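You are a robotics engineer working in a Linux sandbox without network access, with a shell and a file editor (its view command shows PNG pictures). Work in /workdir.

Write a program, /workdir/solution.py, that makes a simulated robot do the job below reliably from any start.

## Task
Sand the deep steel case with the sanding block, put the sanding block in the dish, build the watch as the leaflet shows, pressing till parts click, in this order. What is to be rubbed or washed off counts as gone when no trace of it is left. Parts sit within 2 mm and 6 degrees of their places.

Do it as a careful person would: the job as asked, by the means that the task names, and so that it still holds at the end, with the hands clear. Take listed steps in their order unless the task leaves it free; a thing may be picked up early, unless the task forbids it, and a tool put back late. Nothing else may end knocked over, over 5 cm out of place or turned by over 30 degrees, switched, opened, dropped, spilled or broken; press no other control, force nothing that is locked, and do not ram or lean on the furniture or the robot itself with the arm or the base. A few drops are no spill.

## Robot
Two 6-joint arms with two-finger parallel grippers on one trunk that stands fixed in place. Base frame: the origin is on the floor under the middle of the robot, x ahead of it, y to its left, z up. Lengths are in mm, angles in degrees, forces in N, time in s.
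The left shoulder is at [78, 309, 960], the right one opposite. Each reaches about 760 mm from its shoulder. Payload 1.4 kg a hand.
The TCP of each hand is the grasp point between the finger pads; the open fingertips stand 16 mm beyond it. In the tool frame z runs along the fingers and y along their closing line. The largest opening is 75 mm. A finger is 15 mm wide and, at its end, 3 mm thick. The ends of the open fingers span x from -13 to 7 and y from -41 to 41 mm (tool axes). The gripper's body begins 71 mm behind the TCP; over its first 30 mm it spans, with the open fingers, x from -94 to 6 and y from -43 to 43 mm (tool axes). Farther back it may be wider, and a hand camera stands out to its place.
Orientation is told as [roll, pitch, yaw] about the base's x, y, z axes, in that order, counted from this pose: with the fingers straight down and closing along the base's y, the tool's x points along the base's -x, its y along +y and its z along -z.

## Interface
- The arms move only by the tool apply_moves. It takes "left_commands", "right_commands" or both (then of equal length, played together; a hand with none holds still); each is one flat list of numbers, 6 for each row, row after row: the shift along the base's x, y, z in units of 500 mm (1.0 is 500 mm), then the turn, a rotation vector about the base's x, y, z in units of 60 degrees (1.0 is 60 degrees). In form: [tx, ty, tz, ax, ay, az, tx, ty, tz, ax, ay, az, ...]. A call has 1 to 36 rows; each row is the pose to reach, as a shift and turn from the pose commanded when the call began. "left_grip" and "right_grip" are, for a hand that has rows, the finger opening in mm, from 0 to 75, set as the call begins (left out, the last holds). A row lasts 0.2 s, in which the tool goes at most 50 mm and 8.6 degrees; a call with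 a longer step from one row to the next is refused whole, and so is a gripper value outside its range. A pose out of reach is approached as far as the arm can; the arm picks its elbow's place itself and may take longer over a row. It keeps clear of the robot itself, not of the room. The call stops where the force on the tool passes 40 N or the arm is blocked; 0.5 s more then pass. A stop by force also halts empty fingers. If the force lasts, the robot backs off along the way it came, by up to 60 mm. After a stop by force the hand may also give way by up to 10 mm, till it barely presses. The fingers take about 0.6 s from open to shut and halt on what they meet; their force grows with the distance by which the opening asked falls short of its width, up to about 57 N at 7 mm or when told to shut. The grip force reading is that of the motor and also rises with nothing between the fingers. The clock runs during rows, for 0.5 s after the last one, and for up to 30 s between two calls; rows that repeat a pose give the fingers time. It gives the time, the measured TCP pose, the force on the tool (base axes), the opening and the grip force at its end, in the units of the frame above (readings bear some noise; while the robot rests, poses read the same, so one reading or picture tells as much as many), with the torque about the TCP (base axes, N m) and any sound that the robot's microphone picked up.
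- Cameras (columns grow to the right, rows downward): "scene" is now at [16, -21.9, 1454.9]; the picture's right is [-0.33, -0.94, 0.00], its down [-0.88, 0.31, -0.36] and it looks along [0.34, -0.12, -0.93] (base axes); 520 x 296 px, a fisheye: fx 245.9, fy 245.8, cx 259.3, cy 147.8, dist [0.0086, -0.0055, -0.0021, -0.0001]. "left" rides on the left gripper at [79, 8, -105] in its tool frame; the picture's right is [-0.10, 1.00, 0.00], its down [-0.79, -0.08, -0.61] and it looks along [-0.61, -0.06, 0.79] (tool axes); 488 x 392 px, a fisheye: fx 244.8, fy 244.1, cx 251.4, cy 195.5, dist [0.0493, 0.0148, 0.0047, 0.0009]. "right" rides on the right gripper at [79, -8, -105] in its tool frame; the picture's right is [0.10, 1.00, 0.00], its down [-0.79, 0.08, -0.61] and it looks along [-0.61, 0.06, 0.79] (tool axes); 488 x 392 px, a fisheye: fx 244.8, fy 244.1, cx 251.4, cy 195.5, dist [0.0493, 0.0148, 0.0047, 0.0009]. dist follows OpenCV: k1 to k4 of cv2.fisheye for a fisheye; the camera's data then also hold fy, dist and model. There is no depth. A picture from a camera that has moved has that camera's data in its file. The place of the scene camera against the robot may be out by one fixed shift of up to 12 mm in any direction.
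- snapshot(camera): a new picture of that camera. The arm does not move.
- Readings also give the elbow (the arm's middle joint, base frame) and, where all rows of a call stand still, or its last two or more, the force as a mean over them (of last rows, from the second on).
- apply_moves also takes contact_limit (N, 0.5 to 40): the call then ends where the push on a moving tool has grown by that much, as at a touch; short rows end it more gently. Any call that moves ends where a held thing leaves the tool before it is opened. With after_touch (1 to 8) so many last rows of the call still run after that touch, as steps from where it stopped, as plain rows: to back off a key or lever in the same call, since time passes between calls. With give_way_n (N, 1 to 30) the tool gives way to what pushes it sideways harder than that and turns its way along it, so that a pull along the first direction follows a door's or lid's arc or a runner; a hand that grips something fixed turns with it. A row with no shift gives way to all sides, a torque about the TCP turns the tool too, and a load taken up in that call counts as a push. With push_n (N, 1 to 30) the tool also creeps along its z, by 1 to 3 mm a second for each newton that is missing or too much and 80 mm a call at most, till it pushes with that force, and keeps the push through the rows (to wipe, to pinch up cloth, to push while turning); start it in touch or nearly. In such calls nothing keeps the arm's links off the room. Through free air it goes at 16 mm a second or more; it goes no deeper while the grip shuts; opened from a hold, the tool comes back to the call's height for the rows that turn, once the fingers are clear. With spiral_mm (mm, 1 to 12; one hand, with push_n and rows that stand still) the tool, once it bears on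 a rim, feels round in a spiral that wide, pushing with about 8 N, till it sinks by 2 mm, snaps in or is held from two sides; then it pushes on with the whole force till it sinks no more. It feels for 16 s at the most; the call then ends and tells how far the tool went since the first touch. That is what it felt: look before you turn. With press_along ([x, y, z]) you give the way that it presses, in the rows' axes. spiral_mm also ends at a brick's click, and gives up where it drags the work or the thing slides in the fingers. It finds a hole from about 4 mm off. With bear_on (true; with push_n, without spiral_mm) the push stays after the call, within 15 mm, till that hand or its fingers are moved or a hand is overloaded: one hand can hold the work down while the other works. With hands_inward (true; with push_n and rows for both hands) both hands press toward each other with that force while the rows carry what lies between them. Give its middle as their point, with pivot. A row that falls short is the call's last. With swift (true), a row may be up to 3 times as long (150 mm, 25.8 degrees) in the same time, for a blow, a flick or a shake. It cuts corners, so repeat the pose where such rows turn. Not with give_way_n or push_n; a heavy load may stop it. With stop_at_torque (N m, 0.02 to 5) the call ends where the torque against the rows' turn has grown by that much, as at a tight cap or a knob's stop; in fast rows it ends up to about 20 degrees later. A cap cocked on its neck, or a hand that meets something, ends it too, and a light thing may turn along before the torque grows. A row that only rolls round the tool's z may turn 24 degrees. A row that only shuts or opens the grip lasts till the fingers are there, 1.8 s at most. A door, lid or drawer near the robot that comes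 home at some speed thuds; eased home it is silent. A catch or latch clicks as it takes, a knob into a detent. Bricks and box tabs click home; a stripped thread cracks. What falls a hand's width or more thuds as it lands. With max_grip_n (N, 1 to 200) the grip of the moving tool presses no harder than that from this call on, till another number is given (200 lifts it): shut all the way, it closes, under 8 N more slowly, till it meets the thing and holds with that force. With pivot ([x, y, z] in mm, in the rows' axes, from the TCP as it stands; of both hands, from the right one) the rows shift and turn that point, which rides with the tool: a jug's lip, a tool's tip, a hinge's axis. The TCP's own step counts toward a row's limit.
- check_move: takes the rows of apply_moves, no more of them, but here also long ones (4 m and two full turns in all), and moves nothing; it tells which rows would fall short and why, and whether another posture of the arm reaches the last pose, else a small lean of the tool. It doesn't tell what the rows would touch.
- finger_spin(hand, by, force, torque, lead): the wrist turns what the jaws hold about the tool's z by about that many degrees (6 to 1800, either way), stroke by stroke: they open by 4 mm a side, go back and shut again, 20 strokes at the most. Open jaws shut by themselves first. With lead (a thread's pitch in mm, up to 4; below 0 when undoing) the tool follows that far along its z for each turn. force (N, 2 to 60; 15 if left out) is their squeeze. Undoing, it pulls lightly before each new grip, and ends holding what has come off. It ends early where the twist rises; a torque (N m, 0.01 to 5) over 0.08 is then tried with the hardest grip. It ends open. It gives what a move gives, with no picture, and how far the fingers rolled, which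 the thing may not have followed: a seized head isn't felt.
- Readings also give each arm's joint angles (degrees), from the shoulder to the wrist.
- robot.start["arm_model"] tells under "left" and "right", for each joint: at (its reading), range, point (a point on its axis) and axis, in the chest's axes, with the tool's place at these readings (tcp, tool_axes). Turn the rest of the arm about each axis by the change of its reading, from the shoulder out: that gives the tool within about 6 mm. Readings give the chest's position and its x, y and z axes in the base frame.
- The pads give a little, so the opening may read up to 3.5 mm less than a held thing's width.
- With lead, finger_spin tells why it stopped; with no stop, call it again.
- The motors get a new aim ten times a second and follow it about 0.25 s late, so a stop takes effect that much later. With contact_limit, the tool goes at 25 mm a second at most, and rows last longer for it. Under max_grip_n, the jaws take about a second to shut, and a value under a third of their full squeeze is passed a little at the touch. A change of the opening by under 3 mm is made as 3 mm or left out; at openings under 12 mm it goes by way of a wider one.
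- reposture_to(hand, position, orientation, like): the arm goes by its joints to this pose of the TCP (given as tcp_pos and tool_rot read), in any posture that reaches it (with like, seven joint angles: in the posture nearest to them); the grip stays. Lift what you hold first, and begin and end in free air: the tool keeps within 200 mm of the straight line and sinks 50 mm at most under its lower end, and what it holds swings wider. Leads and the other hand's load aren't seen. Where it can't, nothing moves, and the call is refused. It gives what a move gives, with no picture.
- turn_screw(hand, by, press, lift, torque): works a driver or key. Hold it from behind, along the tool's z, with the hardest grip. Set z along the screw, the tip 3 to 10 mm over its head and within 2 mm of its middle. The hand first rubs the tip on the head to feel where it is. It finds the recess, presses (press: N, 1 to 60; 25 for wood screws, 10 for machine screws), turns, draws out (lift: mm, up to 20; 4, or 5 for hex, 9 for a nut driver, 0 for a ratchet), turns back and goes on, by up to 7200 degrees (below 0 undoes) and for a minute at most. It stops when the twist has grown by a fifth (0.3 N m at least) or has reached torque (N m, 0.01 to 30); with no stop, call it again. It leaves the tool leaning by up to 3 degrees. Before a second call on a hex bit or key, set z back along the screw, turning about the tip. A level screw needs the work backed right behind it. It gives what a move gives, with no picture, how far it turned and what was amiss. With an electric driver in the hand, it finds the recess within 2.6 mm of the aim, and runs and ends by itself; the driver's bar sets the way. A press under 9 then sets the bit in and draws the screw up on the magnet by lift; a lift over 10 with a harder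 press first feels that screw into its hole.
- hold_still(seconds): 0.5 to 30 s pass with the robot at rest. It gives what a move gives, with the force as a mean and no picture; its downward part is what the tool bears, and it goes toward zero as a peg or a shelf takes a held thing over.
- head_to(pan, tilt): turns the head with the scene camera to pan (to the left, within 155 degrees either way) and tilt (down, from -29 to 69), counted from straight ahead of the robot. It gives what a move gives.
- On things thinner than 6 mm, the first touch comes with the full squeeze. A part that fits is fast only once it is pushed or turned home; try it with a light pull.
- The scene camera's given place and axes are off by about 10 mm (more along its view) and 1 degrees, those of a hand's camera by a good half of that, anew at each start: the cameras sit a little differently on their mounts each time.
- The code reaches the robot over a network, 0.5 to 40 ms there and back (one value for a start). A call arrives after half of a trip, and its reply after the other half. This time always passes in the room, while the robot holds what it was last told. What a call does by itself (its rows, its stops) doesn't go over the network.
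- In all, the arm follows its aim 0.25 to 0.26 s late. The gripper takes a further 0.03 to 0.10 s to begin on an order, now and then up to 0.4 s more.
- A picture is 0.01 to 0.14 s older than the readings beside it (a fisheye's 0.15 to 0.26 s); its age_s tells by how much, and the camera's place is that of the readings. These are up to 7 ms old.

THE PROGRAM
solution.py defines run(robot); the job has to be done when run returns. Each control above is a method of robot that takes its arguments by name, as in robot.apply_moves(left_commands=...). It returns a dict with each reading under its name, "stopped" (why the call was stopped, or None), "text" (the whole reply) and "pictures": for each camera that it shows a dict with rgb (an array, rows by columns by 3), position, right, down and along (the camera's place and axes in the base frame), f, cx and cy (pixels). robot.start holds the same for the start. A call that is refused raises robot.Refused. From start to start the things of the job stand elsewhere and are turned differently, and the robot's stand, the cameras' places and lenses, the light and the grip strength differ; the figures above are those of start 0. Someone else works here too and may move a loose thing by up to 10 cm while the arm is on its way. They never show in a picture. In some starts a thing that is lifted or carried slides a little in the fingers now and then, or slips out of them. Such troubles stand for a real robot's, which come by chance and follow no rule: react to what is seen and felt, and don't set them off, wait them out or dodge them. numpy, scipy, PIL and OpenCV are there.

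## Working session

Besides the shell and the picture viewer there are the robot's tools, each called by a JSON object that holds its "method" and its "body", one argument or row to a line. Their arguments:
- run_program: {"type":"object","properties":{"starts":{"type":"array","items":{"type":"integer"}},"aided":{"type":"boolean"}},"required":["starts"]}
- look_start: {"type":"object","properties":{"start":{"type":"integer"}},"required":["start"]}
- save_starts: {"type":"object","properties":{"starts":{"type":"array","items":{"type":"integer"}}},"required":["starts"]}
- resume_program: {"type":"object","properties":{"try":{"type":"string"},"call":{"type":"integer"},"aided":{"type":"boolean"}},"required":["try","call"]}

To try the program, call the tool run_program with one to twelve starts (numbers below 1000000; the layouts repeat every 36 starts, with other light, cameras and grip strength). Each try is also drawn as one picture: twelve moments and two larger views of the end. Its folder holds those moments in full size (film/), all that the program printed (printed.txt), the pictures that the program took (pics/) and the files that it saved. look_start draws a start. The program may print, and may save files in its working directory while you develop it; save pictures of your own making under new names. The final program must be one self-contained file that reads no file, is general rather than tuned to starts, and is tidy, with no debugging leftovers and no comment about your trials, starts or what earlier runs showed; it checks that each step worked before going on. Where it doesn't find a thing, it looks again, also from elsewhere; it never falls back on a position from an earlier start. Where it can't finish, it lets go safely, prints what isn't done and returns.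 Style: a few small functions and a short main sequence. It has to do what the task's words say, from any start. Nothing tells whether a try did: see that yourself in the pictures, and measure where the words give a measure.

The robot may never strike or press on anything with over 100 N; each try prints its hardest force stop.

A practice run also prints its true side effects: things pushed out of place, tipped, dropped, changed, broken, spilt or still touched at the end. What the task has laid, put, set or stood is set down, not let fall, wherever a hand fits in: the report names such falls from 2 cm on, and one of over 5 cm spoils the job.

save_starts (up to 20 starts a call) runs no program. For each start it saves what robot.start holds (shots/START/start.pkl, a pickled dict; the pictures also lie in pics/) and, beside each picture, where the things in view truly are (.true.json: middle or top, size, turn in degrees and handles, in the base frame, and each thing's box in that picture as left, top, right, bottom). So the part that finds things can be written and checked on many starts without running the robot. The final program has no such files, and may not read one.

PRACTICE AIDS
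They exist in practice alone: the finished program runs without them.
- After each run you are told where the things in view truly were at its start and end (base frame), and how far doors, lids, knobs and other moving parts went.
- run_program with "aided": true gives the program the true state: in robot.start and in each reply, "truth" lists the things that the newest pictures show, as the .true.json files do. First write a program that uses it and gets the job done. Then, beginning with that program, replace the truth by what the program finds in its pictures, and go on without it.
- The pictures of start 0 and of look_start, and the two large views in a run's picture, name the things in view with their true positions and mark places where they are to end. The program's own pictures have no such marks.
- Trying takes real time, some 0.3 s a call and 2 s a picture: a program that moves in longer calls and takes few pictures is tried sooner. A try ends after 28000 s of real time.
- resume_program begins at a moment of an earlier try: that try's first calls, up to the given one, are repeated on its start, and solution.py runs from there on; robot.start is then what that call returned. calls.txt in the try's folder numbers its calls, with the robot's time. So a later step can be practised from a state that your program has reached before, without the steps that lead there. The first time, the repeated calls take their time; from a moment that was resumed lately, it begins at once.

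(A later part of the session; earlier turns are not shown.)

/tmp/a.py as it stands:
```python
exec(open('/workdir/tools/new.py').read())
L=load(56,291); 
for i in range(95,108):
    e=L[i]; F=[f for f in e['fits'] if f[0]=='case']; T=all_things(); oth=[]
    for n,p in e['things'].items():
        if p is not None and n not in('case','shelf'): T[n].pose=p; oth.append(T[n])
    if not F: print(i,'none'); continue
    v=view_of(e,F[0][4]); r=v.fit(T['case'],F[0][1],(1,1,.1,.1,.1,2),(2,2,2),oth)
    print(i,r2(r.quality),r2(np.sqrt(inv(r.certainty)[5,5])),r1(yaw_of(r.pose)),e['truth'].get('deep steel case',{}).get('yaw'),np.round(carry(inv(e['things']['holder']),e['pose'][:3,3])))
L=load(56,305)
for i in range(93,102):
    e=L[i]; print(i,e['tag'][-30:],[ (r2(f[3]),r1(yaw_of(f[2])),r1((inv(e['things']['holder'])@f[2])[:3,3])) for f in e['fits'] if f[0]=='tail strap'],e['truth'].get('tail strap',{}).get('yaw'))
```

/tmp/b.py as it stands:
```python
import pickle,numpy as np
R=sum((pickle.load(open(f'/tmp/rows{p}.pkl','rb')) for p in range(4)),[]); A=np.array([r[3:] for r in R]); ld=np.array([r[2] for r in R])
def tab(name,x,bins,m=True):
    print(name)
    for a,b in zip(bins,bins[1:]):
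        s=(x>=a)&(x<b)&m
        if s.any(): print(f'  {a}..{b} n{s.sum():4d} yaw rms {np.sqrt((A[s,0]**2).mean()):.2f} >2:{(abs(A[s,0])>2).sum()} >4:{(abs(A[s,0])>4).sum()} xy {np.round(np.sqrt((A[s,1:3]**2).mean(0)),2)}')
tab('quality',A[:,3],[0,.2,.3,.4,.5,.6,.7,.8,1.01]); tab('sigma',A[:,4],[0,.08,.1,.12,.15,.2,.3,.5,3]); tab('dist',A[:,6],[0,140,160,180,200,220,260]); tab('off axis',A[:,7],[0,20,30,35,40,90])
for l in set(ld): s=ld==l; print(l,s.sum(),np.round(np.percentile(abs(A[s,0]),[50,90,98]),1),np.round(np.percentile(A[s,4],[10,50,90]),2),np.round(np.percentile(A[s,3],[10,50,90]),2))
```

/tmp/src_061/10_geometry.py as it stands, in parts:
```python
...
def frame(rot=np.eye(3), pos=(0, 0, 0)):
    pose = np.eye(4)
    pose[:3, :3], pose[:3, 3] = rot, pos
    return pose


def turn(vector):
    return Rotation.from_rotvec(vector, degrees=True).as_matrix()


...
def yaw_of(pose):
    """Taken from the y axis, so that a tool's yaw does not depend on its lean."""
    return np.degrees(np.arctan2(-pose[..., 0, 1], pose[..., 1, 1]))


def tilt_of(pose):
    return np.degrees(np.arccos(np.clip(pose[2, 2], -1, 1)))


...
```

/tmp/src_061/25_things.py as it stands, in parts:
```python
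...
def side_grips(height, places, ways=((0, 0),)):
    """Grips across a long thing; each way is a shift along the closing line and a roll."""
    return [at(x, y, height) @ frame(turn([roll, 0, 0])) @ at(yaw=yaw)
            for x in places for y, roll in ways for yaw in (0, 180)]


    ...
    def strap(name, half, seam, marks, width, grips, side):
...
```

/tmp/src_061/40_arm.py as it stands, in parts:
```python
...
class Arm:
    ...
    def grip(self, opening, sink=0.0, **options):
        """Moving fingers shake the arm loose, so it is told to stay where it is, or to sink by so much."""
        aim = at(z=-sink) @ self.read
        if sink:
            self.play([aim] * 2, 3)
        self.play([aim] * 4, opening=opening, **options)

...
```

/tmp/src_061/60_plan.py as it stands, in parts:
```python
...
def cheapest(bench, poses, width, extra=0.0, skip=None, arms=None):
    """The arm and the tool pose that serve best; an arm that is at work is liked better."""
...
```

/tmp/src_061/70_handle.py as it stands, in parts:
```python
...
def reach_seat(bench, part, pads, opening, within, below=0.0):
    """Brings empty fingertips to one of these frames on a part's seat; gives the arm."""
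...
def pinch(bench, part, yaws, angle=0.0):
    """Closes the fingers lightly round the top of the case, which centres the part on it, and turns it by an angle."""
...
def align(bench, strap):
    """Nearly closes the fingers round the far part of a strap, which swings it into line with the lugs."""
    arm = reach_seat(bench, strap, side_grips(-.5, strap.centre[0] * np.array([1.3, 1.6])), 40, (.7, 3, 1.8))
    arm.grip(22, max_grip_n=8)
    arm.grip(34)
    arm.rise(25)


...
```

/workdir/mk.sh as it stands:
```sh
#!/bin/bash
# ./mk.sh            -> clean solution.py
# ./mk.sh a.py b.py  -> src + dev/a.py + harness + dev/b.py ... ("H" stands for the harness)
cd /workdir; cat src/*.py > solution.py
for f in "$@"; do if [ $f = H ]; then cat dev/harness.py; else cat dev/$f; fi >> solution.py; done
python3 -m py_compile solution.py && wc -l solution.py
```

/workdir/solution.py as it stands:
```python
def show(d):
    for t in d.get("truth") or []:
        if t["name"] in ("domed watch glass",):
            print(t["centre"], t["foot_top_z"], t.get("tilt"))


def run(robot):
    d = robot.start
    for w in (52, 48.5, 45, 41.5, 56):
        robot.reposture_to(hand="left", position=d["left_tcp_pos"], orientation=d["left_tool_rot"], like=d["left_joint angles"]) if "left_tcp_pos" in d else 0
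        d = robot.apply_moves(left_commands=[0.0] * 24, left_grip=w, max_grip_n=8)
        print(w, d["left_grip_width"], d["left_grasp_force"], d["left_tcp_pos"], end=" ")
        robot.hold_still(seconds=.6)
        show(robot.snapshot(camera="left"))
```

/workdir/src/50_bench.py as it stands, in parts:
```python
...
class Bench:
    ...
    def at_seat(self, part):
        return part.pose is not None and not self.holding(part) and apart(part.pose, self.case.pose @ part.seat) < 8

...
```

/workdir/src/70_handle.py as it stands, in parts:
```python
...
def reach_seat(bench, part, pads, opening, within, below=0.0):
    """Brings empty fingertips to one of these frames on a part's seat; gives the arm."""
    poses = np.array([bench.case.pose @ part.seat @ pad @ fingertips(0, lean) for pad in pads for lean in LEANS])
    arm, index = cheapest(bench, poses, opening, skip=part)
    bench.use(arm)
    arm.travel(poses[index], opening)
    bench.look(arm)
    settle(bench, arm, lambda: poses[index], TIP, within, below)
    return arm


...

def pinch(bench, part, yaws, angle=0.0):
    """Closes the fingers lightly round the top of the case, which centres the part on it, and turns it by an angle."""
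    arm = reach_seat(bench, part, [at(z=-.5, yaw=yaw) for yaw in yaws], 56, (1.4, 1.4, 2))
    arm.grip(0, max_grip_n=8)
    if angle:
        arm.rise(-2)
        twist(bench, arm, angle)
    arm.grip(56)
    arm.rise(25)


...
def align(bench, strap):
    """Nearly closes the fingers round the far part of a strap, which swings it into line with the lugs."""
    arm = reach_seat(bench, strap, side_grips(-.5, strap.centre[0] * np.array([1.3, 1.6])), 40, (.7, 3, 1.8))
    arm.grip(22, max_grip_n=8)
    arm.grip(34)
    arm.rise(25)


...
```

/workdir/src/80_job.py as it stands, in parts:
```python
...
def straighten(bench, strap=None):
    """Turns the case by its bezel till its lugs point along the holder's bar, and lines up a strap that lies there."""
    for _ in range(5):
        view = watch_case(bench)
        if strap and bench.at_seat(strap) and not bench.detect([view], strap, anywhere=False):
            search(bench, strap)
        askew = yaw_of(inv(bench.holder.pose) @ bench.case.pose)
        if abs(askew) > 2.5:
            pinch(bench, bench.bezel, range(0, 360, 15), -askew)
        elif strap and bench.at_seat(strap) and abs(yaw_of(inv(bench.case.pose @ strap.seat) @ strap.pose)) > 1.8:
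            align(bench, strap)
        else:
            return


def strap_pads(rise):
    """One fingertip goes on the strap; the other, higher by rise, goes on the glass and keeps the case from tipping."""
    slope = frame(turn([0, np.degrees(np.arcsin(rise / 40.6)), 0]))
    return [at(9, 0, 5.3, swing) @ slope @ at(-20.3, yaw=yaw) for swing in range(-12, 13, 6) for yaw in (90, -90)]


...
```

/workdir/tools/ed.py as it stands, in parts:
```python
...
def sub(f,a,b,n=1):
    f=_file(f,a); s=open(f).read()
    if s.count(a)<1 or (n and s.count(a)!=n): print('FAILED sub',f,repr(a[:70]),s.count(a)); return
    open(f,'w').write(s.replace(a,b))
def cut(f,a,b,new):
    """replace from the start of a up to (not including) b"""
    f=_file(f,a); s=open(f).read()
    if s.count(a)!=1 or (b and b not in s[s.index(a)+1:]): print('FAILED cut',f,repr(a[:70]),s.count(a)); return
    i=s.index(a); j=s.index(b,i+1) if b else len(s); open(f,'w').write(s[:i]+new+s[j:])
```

```bash
cd /workdir && python3 - <<'E'
exec(open('tools/ed.py').read())
cut('70','def pinch(','    if angle:','''def pinch(bench, part, yaws, angle=0.0):
    """Closes the fingers lightly round the top of the case, which centres the part on it, and turns it by an angle."""
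    arm = reach_seat(bench, part, [at(z=-.5, yaw=yaw) for yaw in yaws], 56, (1.4, 1.4, 2))
    for opening in (52, 48.5, 45, 41.5):  # a glass that is squeezed by its edge would spring away
        arm.grip(opening, max_grip_n=8)
''')
sub('70','''    arm, index = cheapest(bench, poses, opening, skip=part)
''','''    arm, index = cheapest(bench, poses, opening, np.repeat([tilt_of(pad) / 3 for pad in pads], len(LEANS)), part)
''')
sub('70','''    arm = reach_seat(bench, strap, side_grips(-.5, strap.centre[0] * np.array([1.3, 1.6])), 40, (.7, 3, 1.8))
''','''    pads = [at(share * strap.centre[0], 0, 2) @ frame(turn([roll, 0, 0])) @ at(z=-2.5 - abs(roll) / 5, yaw=yaw)
            for share in (1.3, 1.6) for roll in (0, 9, -9, 18, -18) for yaw in (0, 180)]
    arm = reach_seat(bench, strap, pads, 40, (.7, 3, 1.8))
''')
cut('80','        askew = yaw_of(inv(bench.holder.pose) @ bench.case.pose)','def strap_pads','''        askew = yaw_of(inv(bench.holder.pose) @ bench.case.pose)
        with suppress(Trouble):  # a little askew is better than not fitted
            if abs(askew) > 2.5:
                pinch(bench, bench.bezel, range(0, 360, 15), -askew)
            elif strap and bench.at_seat(strap) and abs(yaw_of(inv(bench.case.pose @ strap.seat) @ strap.pose)) > 1.8:
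                align(bench, strap)
            else:
                return


''')
E
grep -n "side_grips" src/*.py; cat src/25_things.py; sed -n 1,275p src/40_arm.py
```

```text
src/25_things.py:9:def side_grips(height, places, ways=((0, 0),)):
src/25_things.py:66:                22, HALF_TURN, width=24.5, grips=side_grips(7.5, [0]), margin=22, force=200)
src/25_things.py:109:                  side_grips(1.5, range(6, 72, 8), centred) + side_grips(1.5, range(6, 50, 8), shifted), 1),
src/25_things.py:110:            strap("tail strap", tail, (100, 8.15), [], 20, side_grips(1.5, range(10, 100, 12), [(0, 0), *shifted]), -1))


CASE_FOOT = 21.7  # how high the holder bears the case
FLOOR, RIM = 2.8, 11.3  # heights in the case
DISH_FLOOR = 4
HALF_TURN, FULL_TURN = range(0, 180, 6), range(0, 360, 6)


def side_grips(height, places, ways=((0, 0),)):
    """Grips across a long thing; each way is a shift along the closing line and a roll."""
    return [at(x, y, height) @ frame(turn([roll, 0, 0])) @ at(yaw=yaw)
            for x in places for y, roll in ways for yaw in (0, 180)]


def mirrored(half):
    return np.array([(x, -y) for x, y in half] + [(x, y) for x, y in half[::-1] if y], float)


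def make_holder():
    """The holder has the case's middle as its origin; x points to the crown and y to twelve o'clock."""
    return Thing("holder", [
        Prism(rect(-31.7, 31.7, -144.9, 105.1), .6, 5.4, PLATE, LIGHT, PLATE, gap=4),
        Prism(rect(-24.9, 24.9, -22.9, 22.9), 6.8, 21.3, YELLOW, LIGHT, YELLOW),
        Prism(rect(-5.4, 5.4, -138.1, 98.2), 6.8, 21.6, YELLOW, LIGHT, YELLOW, gap=3.5),
        *(Prism(disc(2.6, x, y, 8), 21.4, 28.5) for x in (-17.5, 17.5) for y in (-16.5, 16.5))],
        looks=[("yellow", rect(-2, 2, -130, -35)), ("yellow", rect(-2, 2, 35, 90))], around=[rect(-45, 18, -150, 110)],
        height=19, yaws=range(-45, 46, 3))


def make_shelf():
    """The robot's own plate, on which its arms stand."""
    shelf = Thing("shelf", [Prism(rect(-100, 160, -420, 420), 0, 130)])
    shelf.pose = at(z=TABLE)
    return shelf


def make_case():
    lugs = [rect(*sorted((10.9 * x, 13.6 * x)), *sorted((17 * y, 29.6 * y))) for x in (1, -1) for y in (1, -1)]
    marks = [prism_edges(lug, .5, 5.4, *colours, gap=1) for lug in lugs for colours in ((LUG, None, LUG), [EITHER] * 3)]
    crown = Prism(rect(21, 26.5, -2.5, 2.5), 2, 7)
    return Thing("case", [Prism(disc(19, sides=12), 0, FLOOR), *tube(18.4, 20.8, RIM), crown,
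                          *(Prism(lug, 1, 5.4) for lug in lugs)],
                 [prism_edges(disc(21.4), 2.4, 9.3, None, None, STEEL), *marks], span=(1.5, 1.5, 11))


def make_trays():
    board = Thing("parts board", [Prism(rect(-67.6, 67.6, -60, 60), 0, 7.6, WOOD, LIGHT, gap=3),
                                  *(Prism(disc(14, x, y, 16), 7.6, 17) for x in (-35, 35) for y in (-28, 28))],
                  looks=[("wood", rect(-62, 62, -54, 54))], around=[rect(-76, 76, -69, 69)], height=7, yaws=HALF_TURN)
    rest = Thing("strap rest", [Prism(rect(-59.7, 59.7, -44.7, 44.7), 0, 8.5, WOOD, LIGHT, gap=3),
                                *(Prism(rect(x - 3, x + 3, -38, 38), 8.5, 17) for x in (-34, 0, 34))],
                 looks=[("wood", rect(-54, 54, -39, 39))], around=[rect(-68, 68, -54, 54)], height=8, yaws=HALF_TURN)
    walls = [rect(-45, 45, y, y + 4) for y in (-40, 36)] + [rect(x, x + 4, -40, 40) for x in (-45, 41)]
    dish = Thing("dish", [Prism(rounded(44, 39, 17), 0, DISH_FLOOR), *(Prism(wall, DISH_FLOOR, 14) for wall in walls)],
                 [prism_edges(rounded(44.8, 39.4, 17), 0, 15.4, CHINA)],
                 [("white", rounded(39, 34, 14))], [rounded(56, 51, 24)], 13, HALF_TURN)
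    return board, rest, dish


def make_block():
    ends = [moved(flat_edges(rect(-20.7, -.4, -11.7, 11.7), 21.1, WOOD), at(yaw=yaw) @ frame(turn([0, 90, 0])))
            for yaw in (0, 180)]
    return Part("sanding block", [Prism(rect(-21.05, 21.05, -12.2, 12.2), 0, 21.9, PLATE)],
                [flat_edges(rect(-17.2, 17.2, -6.7, 6.7), 22.1, YELLOW, 1.5), *ends],
                [("yellow", rect(-14, 14, -4, 4)), ("dark", rect(-20, 20, -11, 11))], [rect(-23, 23, -13, 13)],
                22, HALF_TURN, width=24.5, grips=side_grips(7.5, [0]), margin=22, force=200)


def make_round_parts():
    def part(name, solids, marks, height, width, grip, seat, drop, **options):
        return Part(name, solids, marks, height=height, levels=(0, 17), span=(7, 7, 0), width=width, drop=drop,
                    grips=[at(z=grip, yaw=yaw) for yaw in range(0, 360, 15)], seat=at(z=seat), **options)

    hands = [line_edges(polar(3, angle), polar(length, angle), 6.8, LIGHT, 1)
             for length, angle in ((14, 30), (9.5, 145))]
    numerals = [line_edges(middle - (0, 1.9), middle + (0, 1.9), 6.35, LIGHT, 1.2)
                for middle in (polar(12.8, 90 - 30 * hour) for hour in (1, 3, 4, 5, 6, 7, 8, 9))]
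    ring_outlines = disc(18.65), disc(14.35)[::-1]
    ring_top = [flat_edges(outline, 4.1, WHITE) for outline in ring_outlines]
    ring_walls = [prism_edges(outline, .2, 4.2, EITHER, LIGHT, EITHER) for outline in ring_outlines]
    bezel_top = [prism_edges(disc(22.7), 0, 6.3, EITHER), flat_edges(disc(18.75)[::-1], 6.8, GOLD)]
    bezel_walls = [prism_edges(disc(22.9), 0, 5.8, EITHER, EITHER, EITHER),
                   prism_edges(disc(18.85)[::-1], 1.6, 6.7, EITHER, GOLD, EITHER)]
    return (part("movement ring", tube(15, 18.1, 4), ring_top, 4, 36.5, .2, FLOOR, 10, details=ring_walls),
            part("dial", [Prism(disc(18.05), 5.2, 6.35, BLUE, BLUE), Prism(disc(13, sides=16), 0, 5.2)],
                 hands + numerals, 6, 36, 2, FLOOR, 8.2,
                 looks=[("blue", disc(16, sides=16))], around=[disc(23.5, sides=16)]),
            part("glass", [Prism(disc(20.28), 1.4, 3.7, VEIL, None, VEIL)], [], 3, 39, .3, RIM, 3.5),
            part("bezel", tube(19.6, 22.4, 5.8), bezel_top, 6, 45.5, 1.5, RIM - .5, 5, details=bezel_walls))


def make_straps():
    """A strap has the end that goes between the lugs as its origin, and x along it."""
    def strap(name, half, seam, marks, width, grips, side):
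        length = half[-1][0]
        stitches = [line_edges((6, 8.8 * y), (seam[0], seam[1] * y), 3.8, LIGHT) for y in (1, -1)]
        looks = [("leather", rect(x - 12, x + 12, -4, 4)) for x in (length / 2, 16, length - 18)]
        around = [rect(-7, length + 7, -16, 16), rect(-12, -6, -6, 6), rect(length + 6, length + 12, -6, 6)]
        return Part(name, [Prism(mirrored(half), 0, 3.8, LEATHER, None, LEATHER, gap=2)], stitches + marks, looks,
                    around, 3, FULL_TURN, (0, 17), (12, 6, 6), width=width, grips=grips, force=9, sink=6,
                    seat=at(0, 24.4 * side, 0, 90 * side), drop=7, aside=7)

    buckle = [line_edges(start, end, 3.2, EITHER) for start, end in
              (((72, 11), (84, 11)), ((72, -11), (84, -11)), ((73, 0), (83, 0)), ((84.2, -11), (84.2, 11)))]
    tail = [(0, 10.75), (100.4, 10.25), (106.7, 7.9), (111.4, 5.1), (114, 0)]
    centred = [(0, roll) for roll in (0, 6, -6, 14, -14, 22, -22)]
    shifted = [(2.3, 0), (-2.3, 0)]  # the buckle's end is too wide for these
    return (strap("buckle strap", [(0, 10.8), (72.2, 10.1)], (56, 8.3), buckle, 21.5,
                  side_grips(1.5, range(6, 72, 8), centred) + side_grips(1.5, range(6, 50, 8), shifted), 1),
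            strap("tail strap", tail, (100, 8.15), [], 20, side_grips(1.5, range(10, 100, 12), [(0, 0), *shifted]), -1))


# ------------------------------------------------------------------ the arms

JOINTS = [0, 1, 3, 4, 5, 6]  # the third reading is no joint on these arms
STIFFNESS = np.array([80, 80, 80, 10, 10, 10.0])  # N m a radian
SAG = np.array([0, -.18, .12, -.39, 0, 0])  # degrees that a joint gives for each mm that a degree lifts the tool
DRIFT = np.diag([.1, .1, .1, .2, .2, .2, .3, .3, .3]) ** 2  # how much an arm's errors may change from look to look
TIP = (0, 0, 17)  # between the fingertips
TIP_CORNERS = (6.5, 0, 17), (-5.5, 0, 17)
CRUISE = TABLE + 46  # nothing but the leaflets stands this high


def fingertips(yaw, lean):
    """The tool's pose with its fingertips' lowest corner at the origin; lean points them away from the camera."""
    corner, inset = np.interp(lean, [-8, 8], [-5.5, 6.5]), np.interp(lean, [-25, -8, 8, 30], [-1, -3, 3, 1.5])
    tool = frame(turn([0, -lean, 0]) @ FINGERS_DOWN) @ at(-corner, 0, -17)
    return at(yaw=yaw) @ at(-inset) @ tool


def finger_outline(width):
    """The fingers' outline as the hand camera sees it, in the tool's frame."""
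    rows, sight = [], np.array([-.5, 0, .86])
    lines = (((6.5, 2.62, 16), (6.5, 7.39, -10.86), (0, 1, 0), 12), ((6.5, .3, 16), (6.5, 2.3, 16), (0, 0, 1), 4),
             ((6.5, 7.39, -10.86), (6.65, 15.12, -30), (0, 1, 0), 20), ((6.5, 0, 16), (-5.57, 0, 16), (0, -1, 0), 5),
             ((-5.57, 0, 16), (-30, .68, -12), (0, -1, 0), 20))
    for side in ([1, 1, 1], [1, -1, 1]):
        for start, end, out, count in lines:
            start, end = (np.add(point, [0, width / 2, 0]) * side for point in (start, end))
            rows += [[*(start + share * (end - start)), *(end - start) / norm(end - start), *sight, *-sight,
                      *np.multiply(out, side), *DARK] for share in (np.arange(count) + .5) / count]
    return Thing("fingers", [], [np.array(rows)])


def hand_hulls(width):
    """Corners of the convex pieces of the hand: two for each finger, the body and the camera."""
    tip = [(x, y, 16) for x in (6.5, -5.6) for y in (0, 2.6)]
    middle = [(x, y, -11) for x in (6.5, -30) for y in (0, 7.4)]
    root = [(7, 0, -56), (7, 27, -56), (-60, 0, -40), (-60, 20, -50)]
    fingers = [np.add(piece, [0, width / 2, 0]) * [1, side, 1]
               for side in (1, -1) for piece in (tip + middle, middle + root)]
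    half = max(45, width / 2 + 28)
    body = [(x, y, z) for x in (-94, -45, 8) for y in (-half, 0, half) for z in (-60, -100)]
    camera = [(x, y, z) for x in (65, 95) for y in (-28, 28) for z in (-94, -122)]
    return [*fingers, np.array(body, float), np.array(camera, float)]


class Chain:
    """An arm's kinematics; each method takes any number of poses at once."""

    def __init__(self, model, chest):
        self.home, self.limits = np.array(model["at"])[JOINTS], np.array(model["range"])[JOINTS]
        self.axes = np.array(model["axis"])[JOINTS]
        self.axes /= norm(self.axes, axis=1)[:, None]
        self.points = np.array(model["point"])[JOINTS] + chest
        left, _, right = np.linalg.svd(np.array(model["tool_axes"]).T)
        self.tool = frame(left @ right, np.add(model["tcp"], chest))

    def forward(self, angles):
        """The tool's pose and how it changes with each joint (mm and degrees a degree)."""
        pose = np.broadcast_to(np.eye(4), (*angles.shape[:-1], 4, 4))
        axes, points = [], []
        for k, (axis, point) in enumerate(zip(self.axes, self.points)):
            axes.append(pose[..., :3, :3] @ axis)
            points.append(pose[..., :3, :3] @ point + pose[..., :3, 3])
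            cross = np.zeros((4, 4))
            cross[:3, :3], cross[:3, 3] = np.cross(np.eye(3), axis), np.cross(point, axis)
            angle = np.radians(angles[..., k] - self.home[k])[..., None, None]
            pose = pose @ (np.eye(4) + np.sin(angle) * cross + (1 - np.cos(angle)) * cross @ cross)
        pose = pose @ self.tool
        rates = [np.concatenate([np.radians(np.cross(axis, pose[..., :3, 3] - point)), axis], -1)
                 for axis, point in zip(axes, points)]
        return pose, np.stack(rates, -1)

    def bearing(self, pose):
        return np.degrees(np.arctan2(pose[..., 1, 3] - self.points[0, 1], pose[..., 0, 3] - self.points[0, 0]))

    def solve(self, pose):
        """Joint angles for a pose; far beyond the limits where it is out of reach."""
        swing = self.bearing(pose) - self.bearing(self.tool)
        angles = np.broadcast_to([0, 50, 60, 60, 90, 0.0], (*pose.shape[:-2], 6)).copy()
        angles[..., 0] = wrap(self.home[0] + swing * self.axes[0, 2])
        angles[..., 5] = wrap(self.home[5] + (yaw_of(pose) - yaw_of(self.tool) - swing) * self.axes[5, 2])
        for _ in range(14):
            now, rates = self.forward(angles)
            miss = np.concatenate([pose[..., :3, 3] - now[..., :3, 3], turn_of(pose @ inv(now))], -1)
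            step = np.linalg.solve(rates + 1e-9 * np.eye(6), miss[..., None])[..., 0]
            angles += step * 20 / np.maximum(abs(step).max(-1, keepdims=True), 20)
        return np.where(abs(miss).max(-1, keepdims=True) < .05, angles, 999)

    def room(self, angles):
        """Degrees to the nearest limit, or mm to where the arm is stretched out if that is less."""
        to_limit = np.minimum(angles - self.limits[:, 0], self.limits[:, 1] - angles).min(-1)
        bend = angles[..., 2] - 12
        return np.minimum(to_limit, bend * abs(bend) / 50)


class Arm:
    """One arm. Its joints are read with offsets and its place with a shift; looks at known things tell both."""

    def __init__(self, robot, side):
        self.robot, self.side = robot, side
        self.chain = Chain(robot.start["arm_model"][side], np.array(robot.start["chest position"]))
        self.errors = np.array([0, -2.1, 1.2, .8, 0, 0, 6, 0, -3])
        self.doubt = np.diag([1.5, .7, .7, 2.5, 2.5, 3, 20, 20, 10]) ** 2
        self.balance, self.tied, self.clicks = 1.0, False, 0
        self.lags = []  # by how much the tool trailed its aim when it came down here
        self.shunned = []  # tool poses at which something went wrong
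        self.load = self.held = None  # the thing in the fingers, and its pose in the tool's frame
        self.note(robot.start)
        self.aim = self.read
        self.mount = self.find_mount(robot.start["pictures"][side])

    def find_mount(self, picture):
        """Where the camera truly sits on the hand, from the outline of the fingers."""
        given = inv(self.read) @ camera_pose(picture)
        view, fingers = View(picture, given), finger_outline(self.width)
        return inv(best_of(view.fit(fingers, at(*shift), (4, 4, 4, .5, .5, .5), (16, 12, 8, 5, 3, 2))
                           for shift in (np.zeros(3), *6 * np.eye(3), *-6 * np.eye(3))).pose) @ given

    def note(self, reply):
        self.readings = place, rot, angles = [list(map(float, reply[f"{self.side}_{name}"]))
                                              for name in ("tcp_pos", "tool_rot", "joint angles")]
        self.read = frame(Rotation.from_euler("xyz", rot, degrees=True).as_matrix() @ FINGERS_DOWN, place)
        self.angles = self.chain.solve(self.read)
        if self.angles[0] == 999:
            self.angles = np.array(angles)[JOINTS]
        self.width = reply[self.side + "_grip_width"]
        self.clicks += sum(line.count("snap") for line in reply["text"].splitlines() if line.startswith("heard"))

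    def sag(self, angles):
        return SAG * self.chain.forward(angles)[1][..., 2, :]

    def truly(self, angles, errors):
        """Where the tool truly is at these readings of the joints."""
        pose = self.chain.forward(angles + errors[..., :6] + self.sag(angles))[0]
        pose[..., :3, 3] += errors[..., 6:]
        return pose

    def joints(self, pose):
        """What the joints read when the tool truly is at this pose."""
        angles = self.chain.solve(at(*-self.errors[6:]) @ pose) - self.errors[:6]
        return angles - self.sag(angles - self.sag(angles))

    @property
    def pose(self):
        return self.truly(self.angles, self.errors)

    def look(self):
        self.note(self.robot.hold_still(seconds=.6))  # a picture is older than the readings
        picture = self.robot.snapshot(camera=self.side)["pictures"][self.side]
        view = View(picture, self.pose @ self.mount, self.balance, self.angles)
        for hull in hand_hulls(self.width)[:-1]:
            view.hide(carry(self.pose, hull))
        return view

    def anchor(self, view, seen, known):
        """Learns from the fit of a fixed thing that is seen elsewhere than it is known to be."""
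        trials = self.errors + 1e-2 * np.vstack([np.zeros(9), np.eye(9)])
        gaps = inv(known) @ self.truly(view.angles, trials) @ self.mount @ inv(view.pose) @ seen.pose
        misses = np.c_[gaps[:, :3, 3], turn_of(gaps)]
        rates, noise = (misses[1:] - misses[0]).T * 1e2, inv(seen.certainty)
        noise *= 4 + 150 * np.trace(noise[3:, 3:])
        self.doubt += DRIFT
        gain = self.doubt @ rates.T @ inv(rates @ self.doubt @ rates.T + noise)
        self.errors = self.errors - gain @ misses[0]
        self.doubt -= gain @ rates @ self.doubt
        view.pose = self.truly(view.angles, self.errors) @ self.mount

    def play(self, aims, step=45, opening=None, **options):
        """Commands these poses (as the motors read them) at up to step mm a row; tells whether all were run."""
        if opening is not None:
            options[self.side + "_grip"] = float(np.clip(opening, 0, 75))
        path, swing = [], 24 if options.get("swift") else 8
        for start, end in zip([self.aim, *aims], aims):
            count = int(max(norm(end[:3, 3] - start[:3, 3]) / step, norm(turn_of(end @ inv(start))) / swing)) + 1
            path += [between(start, end, (k + 1) / count) for k in range(count)]
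        for first in range(0, len(path), 36):
            rows = path[first:first + 36]
            options[self.side + "_commands"] = [
                float(number) for aim in rows
                for number in (*(aim[:3, 3] - self.aim[:3, 3]) / 500, *turn_of(aim @ inv(self.aim)) / 60)]
            try:
                reply = self.robot.apply_moves(**options)
            except self.robot.Refused as refusal:
                raise Trouble(f"a move was refused: {refusal}") from None
            self.note(reply)
            stopped = reply["stopped"] or "out of reach" in reply["text"]
            self.aim = self.read if stopped else rows[-1]
            if self.load and self.width < self.load.width - 6:
                lost, self.load = self.load, None
                lost.pose = levelled(self.pose @ self.held, TABLE)
                raise Trouble(f"the {lost.name} slipped out")
            if stopped:
                return False
        return True

    def insist(self, went_well, pose, what_else):
        if not went_well:
            self.shunned.append(pose)
            raise Trouble(f"the {self.side} arm {what_else}")

    def rise(self, by, step=12, aside=0.0):
        return self.play([at(*by * UP + aside) @ self.aim] * 2, step)

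    def grip(self, opening, sink=0.0, **options):
        """Moving fingers shake the arm loose, so it is told to stay where it is, or to sink by so much."""
        aim = at(z=-sink) @ self.read
        if sink:
            self.play([aim] * 2, 3)
        self.play([aim] * 4, opening=opening, **options)

    def regain(self):
        """Makes the pose that is read the commanded one, which gets out of step at stops and near the limits."""
        place, rot, angles = self.readings
        if self.chain.room(self.angles) > 3:
            with suppress(self.robot.Refused):
                self.robot.reposture_to(hand=self.side, position=place, orientation=rot, like=angles)
                self.aim = self.read

    def lowest(self, poses):
        """The height of the lowest point of the fingertips and the load, at these tool poses."""
        points = [TIP, *(carry(self.held, self.load.corners) if self.load else ())]
        return (poses[..., 2, :3] @ np.transpose(points)).min(-1) + poses[..., 2, 3]

    def travel(self, pose, opening=None):
        """Rises over the things on the table and swings by the joints to a pose, or to over it."""
        for _ in range(3):
            if self.lowest(self.pose) < CRUISE - 5:
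                self.rise(CRUISE - self.lowest(self.pose))
        self.regain()
        goal = self.joints(at(z=max(CRUISE - self.lowest(pose), 0)) @ pose)
        self.insist(self.chain.room(goal) > -8, pose, "can't reach")
        self.doubt += DRIFT * norm(goal - self.angles) / 20
        rows = int(1.6 * norm((goal - self.angles) / [3, 3, 3, 5, 5, 5])) + 2
        shares = np.sin(np.arange(rows + 1) / rows * np.pi / 2) ** 2
        path = self.chain.forward(self.angles + shares[:, None] * (goal - self.angles))[0]
        path[:, 2, 3] += np.interp(shares, [0, 1], self.lowest(path[[0, -1]])) - self.lowest(path)
        self.insist(self.play([*path[1:], path[-1]], opening=opening), pose, "was stopped on its way")
        self.lags = []
        self.regain()

    def park(self):
        pose = at(260, 420 * np.sign(self.chain.points[0, 1]), TABLE + 180) @ fingertips(0, 0)
        if apart(self.pose, pose) > 40:
            self.travel(pose)

    def arrive(self, pose, aside=0.0):
        """Comes down on a pose with all joints moving, and makes up for the lag that they show on the way.

        It backs off by aside as it rises, and comes down from there.
        """
        angles = self.joints(pose)
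        self.insist(self.chain.room(angles) > -8, pose, "can't reach")
        starts = self.joints(np.array([frame(turn([*tilt, 0]) @ pose[:3, :3], pose[:3, 3] + 21 * UP + aside)
                                       for tilt in disc(4.4, sides=12)]))
        best = np.argmax(np.minimum(abs(starts - angles).min(1), self.chain.room(starts) + 3))
        self.insist(self.chain.room(starts[best]) > -8, pose, "can't reach")
        start, end = self.chain.forward(np.array([starts[best], angles]))[0]
        self.insist(self.play([at(*8 * UP + aside) @ self.aim, start, start], 8), pose, "was stopped")
        for share in (.35, .65):
            self.play([between(start, end, share)] * 2, 4)
            self.lags.append([*(self.aim - self.read)[:3, 3], *turn_of(self.aim @ inv(self.read))])
        lag = np.mean(self.lags[-6:], 0)
        self.play([frame(turn(lag[3:]) @ end[:3, :3], end[:3, 3] + lag[:3])] * 2, 3)

    def straining(self, angles, force, point, most=np.inf):
        """The aim at which the soft joints, held at these angles, put just this force on a point of the tool.

        The force is scaled down where that aim would lie over most mm away.
        """
        pose, rates = self.chain.forward(angles + self.errors[:6] + self.sag(angles))
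        wrench = np.r_[np.degrees(force), np.cross(pose[:3, :3] @ point, force)]
        give = np.degrees(wrench @ rates / 1000 / STIFFNESS)
        return self.chain.forward(angles + give * min(1, most / norm(rates[:3] @ give)))[0]
```

```bash
cd /workdir && cat dev/nosand.py; cat dev/harness.py; ls dev | head -100; cat ev | head -30
```

```text
def sand(bench): pass

# ================================================================== DEV HARNESS
import resource, pickle, builtins, functools, time, traceback
np.set_printoptions(linewidth=220, suppress=True, formatter={'float': lambda x: f'{x:g}'})
_out = open('log.txt', 'w'); LOG = []; TRUTH = {}; CLOCK = [0]; DEPTH = [0]; BENCH = []; SPY = []; QUIET = [True]; CALLS = [0]
def r1(x): return np.round(x, 1)
def r2(x): return np.round(x, 2)
def say(*a): builtins.print(f'{CLOCK[0]:6.1f}', ' ' * DEPTH[0], *a, file=_out, flush=True)
def print(*a): say('PRINT', *a); builtins.print(*a)
def P(T):
    h = BENCH[0].holder.pose if BENCH else None; p = T[:3, 3] - (0 if T[2, 3] < 300 else (0, 0, TABLE) if h is None else h[:3, 3])
    return f'({p[0]:.1f} {p[1]:.1f} {p[2]:.1f} y{yaw_of(T):.1f} t{min(tilt_of(T),180-tilt_of(T)):.1f})'
def show(x):
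    if isinstance(x, Thing): return x.name
    if isinstance(x, Arm): return x.side
    if isinstance(x, View): return f'#{getattr(x,"index","?")}'
    if isinstance(x, np.ndarray): return P(x) if x.shape == (4, 4) else str(r2(x)) if x.size < 8 else '.'
    if isinstance(x, (list, tuple)): return '[' + ' '.join(map(show, x)) + ']' if len(x) < 5 else '.'
    if isinstance(x, (float, np.floating)): return f'{x:.2f}'
    return str(x) if isinstance(x, (int, str, bool, np.bool_, type(None))) else '.'
def traced(f, name, quiet=False):
    @functools.wraps(f)
    def g(*a, **k):
        if not quiet: say('>', name, *[show(x) for x in a if show(x) != '.'], f'@{CALLS[0]}')
        DEPTH[0] += 1
        try: r = f(*a, **k)
        except Exception as e: DEPTH[0] -= 1; say('!', name, repr(e)); raise
        DEPTH[0] -= 1
        if quiet: say('=', name, *[show(x) for x in a if show(x) != '.'], '->', show(r))
        elif r is not None: say('<', name, show(r))
        return r
    return g
NAMES = {'holder': 'deep steel case', 'case': 'deep steel case', 'parts board': 'watch parts board', 'dial': 'dial movement', 'glass': 'domed watch glass', 'bezel': 'fluted bezel'}
MID = {'glass': 2.6, 'movement ring': 2.25, 'dial': 3.6, 'bezel': 3.5, 'sanding block': 11, 'dish': 7.2, 'parts board': 9.5, 'strap rest': 8.5}
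def true_text(name, pose=None):
    t = SPY[0].seen.get(NAMES.get(name, name))
    if not t or 'centre' not in t: return ''
    if pose is None or not HOLDER or BENCH[0].holder.pose is None: return f"T[{t['centre'][0]:.0f} {t['centre'][1]:.0f} {t['foot_top_z'][0]-740:.0f}..{t['foot_top_z'][1]-740:.0f} yaw {t.get('yaw')} tilt {t.get('tilt')}]"
    mid = carry(pose, {'tail strap': (56.7, 0, 1.8), 'buckle strap': (42.7, 0, 2), 'case': (2.2, 0, 5.9)}.get(name, (0, 0, MID.get(name, 0))))
    rel = np.array(t['centre']) - HOLDER[0]; err = mid - BENCH[0].holder.pose[:3, 3] - rel
    dy = wrap(yaw_of(pose) - t.get('yaw', 0) - {'dial': 90, 'case': 90, 'buckle strap': 180}.get(name, 0))
    if name not in ('dial', 'tail strap', 'buckle strap'): dy = (dy + 90) % 180 - 90
    ytxt = '' if name in ('glass', 'bezel', 'movement ring') else f' {dy:.1f}d'
    return f"T[{rel[0]:.0f} {rel[1]:.0f} {t['foot_top_z'][0]-740:.0f}..{t['foot_top_z'][1]-740:.0f} y{t.get('yaw'):.0f} t{t.get('tilt'):.0f}] E[{err[0]:.1f} {err[1]:.1f} {err[2]:.1f}{ytxt}]"
HOLDER = []
class Spy:
    def __init__(s, robot): s.robot = robot; s.start = robot.start; s.Refused = robot.Refused; s.truth(robot.start); SPY.append(s)
    def truth(s, d):
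        s.seen = {t['name']: t for t in d.get('truth') or [] if 'centre' in t or 'top' in t}; TRUTH.update(s.seen)
        c = s.seen.get('deep steel case')
        if c and not HOLDER: HOLDER.append(np.array([round((c['centre'][0] - 22) / 50) * 50 + 19.8, round(c['centre'][1] / 50) * 50, 740]))
    def snapshot(s, **k):
        d = s.robot.snapshot(**k); s.truth(d); CALLS[0] += 1; return d
    def reposture_to(s, **k):
        CALLS[0] += 1; t = CLOCK[0]
        try: d = s.robot.reposture_to(**k)
        except s.Refused as e: say('   TEXT regain refused', e); raise
        CLOCK[0] = d['clock']; m = np.subtract(d[k['hand'] + '_tcp_pos'], k['position'])
        if norm(m) > 2.5 or d['clock'] - t > 1.5: say('   regain', r1(m), r1(d['clock'] - t))
        return d
    def hold_still(s, **k):
        d = s.robot.hold_still(**k); CLOCK[0] = d['clock']; CALLS[0] += 1
        if 'heard' in d['text']: say('   TEXT', [l for l in d['text'].split('\n') if 'heard' in l])
        return d
    def apply_moves(s, **k):
        if CLOCK[0] > CLOCK_LIMIT: raise RuntimeError('clock limit')
        d = s.robot.apply_moves(**k); CLOCK[0] = d['clock']; s.last = d; CALLS[0] += 1
        extra = [l for l in d['text'].split('\n') if not l.startswith(('left_', 'right_', 'chest', 'head', 'clock', 'left joints', 'right joints', 'stops so far')) and 'joints allow' not in l]
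        side = 'left' if 'left_commands' in k else 'right'
        if extra: say('   TEXT', extra, d[side + '_wrist_force'], 'width', d[side + '_grip_width'])
        return d
_look = Arm.look
def look(s, *a, **k):
    v = _look(s, *a, **k); v.index = len(LOG); st = [f.name for f in traceback.extract_stack()]
    v.entry = dict(pic=v.picture, side=s.side, read=s.read, errors=s.errors, angles=s.angles, mount=s.mount, width=s.width, balance=s.balance, aim=s.aim,
        truth=dict(s.robot.seen), clock=CLOCK[0], tag='/'.join(n for n in st[-14:] if n in TAGS), load=s.load and s.load.name, held=s.held, fits=[], pose=v.pose,
        things={t.name: t.pose for t in BENCH[0].things})
    LOG.append(v.entry); return v
Arm.look = look
_fit = View.fit
def fit(s, thing, guess, *a, **k):
    r = _fit(s, thing, guess, *a, **k); q, pose, _ = r
    if hasattr(s, 'entry'):
        s.entry['fits'].append((thing.name, guess, pose, q, s.pose)); d = inv(guess) @ pose; s.last_fit = (q, d)
    return r
View.fit = fit
_init = Bench.__init__
def init(s, robot): BENCH.append(s); _init(s, robot)
Bench.__init__ = init
def dtext(d): return f'{r1(d[:3,3])}{r1(turn_of(d))}'
_blook = Bench.look
def blook(s, arm):
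    e0 = arm.pose; h0 = arm.held; v = _blook(s, arm); F = v.entry['fits']; h = [f for f in F if f[0] == 'holder']
    v.entry.update(pose=v.pose, balance=v.balance)
    if arm.load: F = [f for f in F if f[0] == arm.load.name]
    txt = f'look #{v.index} {arm.side} {P(arm.pose @ at(z=16))} holder {max([f[3] for f in h], default=0):.2f} shift {r1(arm.pose[:3,3]-e0[:3,3])}'
    if arm.load: txt += f' | load q {F[-1][3]:.2f} d {dtext(inv(h0) @ arm.held)} at {P(arm.load.pose)} {true_text(arm.load.name, arm.load.pose)}'
    say(txt); return v
Bench.look = blook
_bfit = Bench.fit; SCORES = []
def bfit(s, view, thing, guess, *a):
    r = _bfit(s, view, thing, guess, *a); r[1] is None or SCORES.append((r[0], view.last_fit[0] if hasattr(view, 'last_fit') else 0, r[1], view.index)); return r
Bench.fit = bfit
_detect = Bench.detect
def detect(s, views, thing, anywhere=True):
    del SCORES[:]; old = thing.pose; r = _detect(s, views, thing, anywhere); S = sorted(SCORES, key=lambda f: -f[0])
    if S and not anywhere and not any(n in [f.name for f in traceback.extract_stack()] for n in ('take', 'land', 'lay_on_case')) : pass
    elif S and not anywhere and norm(thing.middle - BENCH[0].active.pose[:3, 3]) > 60: pass
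    elif S:
        nxt = [f[0] for f in S if apart(f[2], S[0][2]) > 10][:1]
        say(f'  detect {thing.name} {"any" if anywhere else ""} {"ok" if r else "NO"} #{S[0][3]} {S[0][0]:.2f} q {S[0][1]:.2f} next {r2(nxt)} {P(S[0][2])}', true_text(thing.name, S[0][2]))
    else: say(f'  detect {thing.name} nothing')
    return r
Bench.detect = detect
_wc = watch_case
def watch_case(b, *a):
    v = _wc(b, *a); say('  case', P(b.case.pose), true_text('case', b.case.pose)); return v
_arrive = Arm.arrive
def arrive(s, pose, *a):
    _arrive(s, pose, *a); say('  arrive', r1((s.pose @ at(z=16))[:3, 3] - (pose @ at(z=16))[:3, 3]), 'F', SPY[0].last[s.side + '_wrist_force'])
Arm.arrive = arrive
_route = route
def route(bench, thing, *a):
    t = time.process_time(); arm, hold, goal = _route(bench, thing, *a)
    say(f'route {thing.name} {arm.side} tool {P(thing.pose @ hold)} lean {-np.degrees(np.arcsin(hold[2,0])):.0f} goal {show(goal)} cpu {time.process_time()-t:.1f}'); return arm, hold, goal
TAGS = 'survey search look_at hover take land let_go set_aside fetch press rust_left rub sand_quarter sand clear_dish put_block_away drop_in click_in pinch sweep spin_dial align fit_dial fit_cover straighten fit_strap finish'.split()
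for _n in TAGS:
    if _n in globals() and _n not in ('look_at', 'hover', 'fetch'): globals()[_n] = traced(globals()[_n], _n)
TAGS += ['settle', 'lay_on_case']
_rl = rust_left
def rust_left(*a):
    m = _rl(*a); b = BENCH[0]; arm = b.holding(b.block); say('RUST', r1(m), 'tip', arm and r1(carry(inv(arm.held), TIP))); return m
_grip = Arm.grip
def grip(s, w, *a, **k):
    p = s.read; _grip(s, w, *a, **k); say('  grip', r1(w), '->', s.width, 'drift', r1((s.read - p)[:3, 3]))
Arm.grip = grip
_play = Arm.play
def play(s, aims, *a, **k):
    r = _play(s, aims, *a, **k)
    L = traceback.sys._getframe(1).f_locals
    if traceback.sys._getframe(1).f_code.co_name == 'press' and a and a[0] != 15:
        say('  stage', L['force'], 'tip', r1(carry(inv(L['seat']) @ s.pose, TIP_CORNERS)[:, 2].min()), 'F', SPY[0].last[s.side + '_wrist_force'])
    if traceback.sys._getframe(1).f_code.co_name == 'rub' and 'side' in L and aims[0] is not L.get('_') and a[0] != 20:
        rel = inv(L['spot']) @ s.pose @ s.held
        say('stroke', r1(rel[:3, 3]), r1(turn_of(rel))[:2], r1(L['across']), r1(L['drags'][L['side']]), 'end', L['side'], SPY[0].last[s.side + '_wrist_force'])
    return r
Arm.play = play
def tr(tag):
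    S = SPY[0].seen; out = []
    for n in ('deep steel case', 'dial movement', 'domed watch glass', 'fluted bezel', 'buckle strap', 'tail strap'):
        t = S.get(n)
        if t and HOLDER and norm((t['centre'] - HOLDER[0])[:2]) < (100 if 'strap' in n else 30):
            c = np.subtract(t['centre'], HOLDER[0]); z = np.subtract(t['foot_top_z'], 740)
            out.append(f"{n.split()[0 if 'strap' in n or 'dial' in n else -1]} {c[0]:.0f},{c[1]:.0f} y{t['yaw']:.0f} t{t['tilt']:.0f} z{z[0]:.0f}..{z[1]:.0f}")
    say('TR', tag, ' | '.join(out))
_press = press
def press(b, part, *a):
    tr('before'); _press(b, part, *a); b.active.look(); tr(f'after clicks {b.clicks}')
STATES = []; STEP = [0]; _persist = persist
def state_of(b):
    return dict(call=CALLS[0], step=STEP[0], clock=CLOCK[0], holder=HOLDER[:], start=b.start0, bare=np.packbits(b.bare), active=b.active and b.active.side,
        loose=[t.name for t in b.parts], things={t.name: {k: v for k, v in vars(t).items() if k in ('pose', 'fitted')} for t in b.things},
        arms=[{k: (v and v.name if k == 'load' else list(v) if isinstance(v, list) else v) for k, v in vars(a).items() if k not in ('robot', 'chain')} for a in b.arms])
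def persist(step, *a, **k):
    if [f.name for f in traceback.extract_stack()].count('persist') > 1 or traceback.extract_stack()[-2].name != 'run': return _persist(step, *a, **k)
    STEP[0] += 1
    if RESUME and STEP[0] < RESUME['step']: return
    if STEP[0] > LAST_STEP: return
    STATES.append(state_of(BENCH[0])); say(f'STEP {STEP[0]} @{CALLS[0]}')
    return _persist(step, *a, **k)
RESUME = None; LAST_STEP = 99; CLOCK_LIMIT = 2600
_init2 = Bench.__init__
def init2(s, robot):
    if not RESUME:
        s.start0 = {k: v for k, v in robot.start.items() if k in ('arm_model', 'chest position')}; return _init2(s, robot)
    R = RESUME; robot.start = {**robot.start, **R['start'], 'pictures': {'left': 0, 'right': 0}}; s.start0 = R['start']
    f, n = Arm.find_mount, Arm.note; Arm.find_mount = lambda a, p: None; Arm.note = lambda a, r: setattr(a, 'read', None)
    _init2(s, robot); Arm.find_mount, Arm.note = f, n
    T = {t.name: t for t in s.things}; HOLDER[:] = R['holder']; CALLS[0] = R['call']; CLOCK[0] = R['clock']
    for n, d in R['things'].items(): vars(T[n]).update(d)
    for a, d in zip(s.arms, R['arms']): vars(a).update({'clicks': 0, 'lags': [], **d}); a.load = a.load and T[a.load]
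    s.parts = [T[n] for n in R['loose']]; s.bare = np.unpackbits(R['bare'])[:s.bare.size].reshape(s.bare.shape); s.active = next((a for a in s.arms if a.side == R['active']), None)
Bench.__init__ = init2
_run = run
def run(robot):
    t = time.process_time()
    try: _run(Spy(robot))
    except Exception: say(traceback.format_exc()); builtins.print('CRASH', traceback.format_exc().splitlines()[-1])
    finally:
        say('END cpu', time.process_time() - t)
        say('MAXRSS MB', resource.getrusage(resource.RUSAGE_SELF).ru_maxrss // 1024)
        pickle.dump(LOG, open('log.pkl', 'wb')); pickle.dump(STATES, open('states.pkl', 'wb'))
an1.py
an2.py
arm0.py
b1.py
ba.py
ba2.py
ba4.pkl
board4.pkl
cal1.py
cal2.py
cal3.py
cal4.py
cal5.py
cam.py
caseviews.pkl
caseviews2.pkl
core0.py
core1.py
core2.py
cp.py
cy0.py
cy1.py
cy2.py
cy3.py
cy4.py
cy5.py
cy6.py
cy7.py
d1.py
d2.py
d3.py
e1.py
e10.py
e11.py
e12.py
e13.py
e2.py
e3.py
e4.py
e5.py
e6.py
e7.py
e8.py
e9.py
e_body.py
e_drift.py
fing4.pkl
g1.py
g2.py
g3.py
g4.py
g5.py
g6.py
g7.py
g8.py
geom0.py
h1.py
h2.py
h3.py
h4.py
h5.py
h6.py
h7.py
h8.py
harness.py
holder4.pkl
hrows.pkl
hv.py
hviews.pkl
k1.py
k2.py
k3.py
k4.py
kin.py
ld0.py
ld1.py
lib0.py
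lim.py
loadviews.pkl
lviews.pkl
m1.pkl
m1.py
m2.py
m3.py
nosand.py
o1.py
o2.py
o3.npy
o3.py
o4.py
o5.py
o6.py
ortho.py
p1.py
p2.py
p3.py
p4.py
p5.py
p6.py
p7.py
#!/bin/bash
# ev RUN START... : events
r=$1; shift
for s in "$@"; do echo "== $s"; grep "${P:-TR\|TEXT\|PRINT\|STEP}" $(printf "runs/%03d_start%d/log.txt" $((10#$r)) $s) | sed 's/  */ /g; s/\.0 / /g; s/\.0,/,/g' | cut -c1-${W:-170}; done
```

```bash
cd /workdir && cat > dev/askew.py <<'E'
_loc = lay_on_case
def lay_on_case(bench, part, places, within, extra=0.0):
    if part in bench.straps: places = places @ at(yaw=4 if part is bench.buckle else -3)
    return _loc(bench, part, places, within, extra)
E
./mk.sh nosand.py askew.py H; awk 'length>120' src/*.py | head
```

```text
1934 solution.py
```

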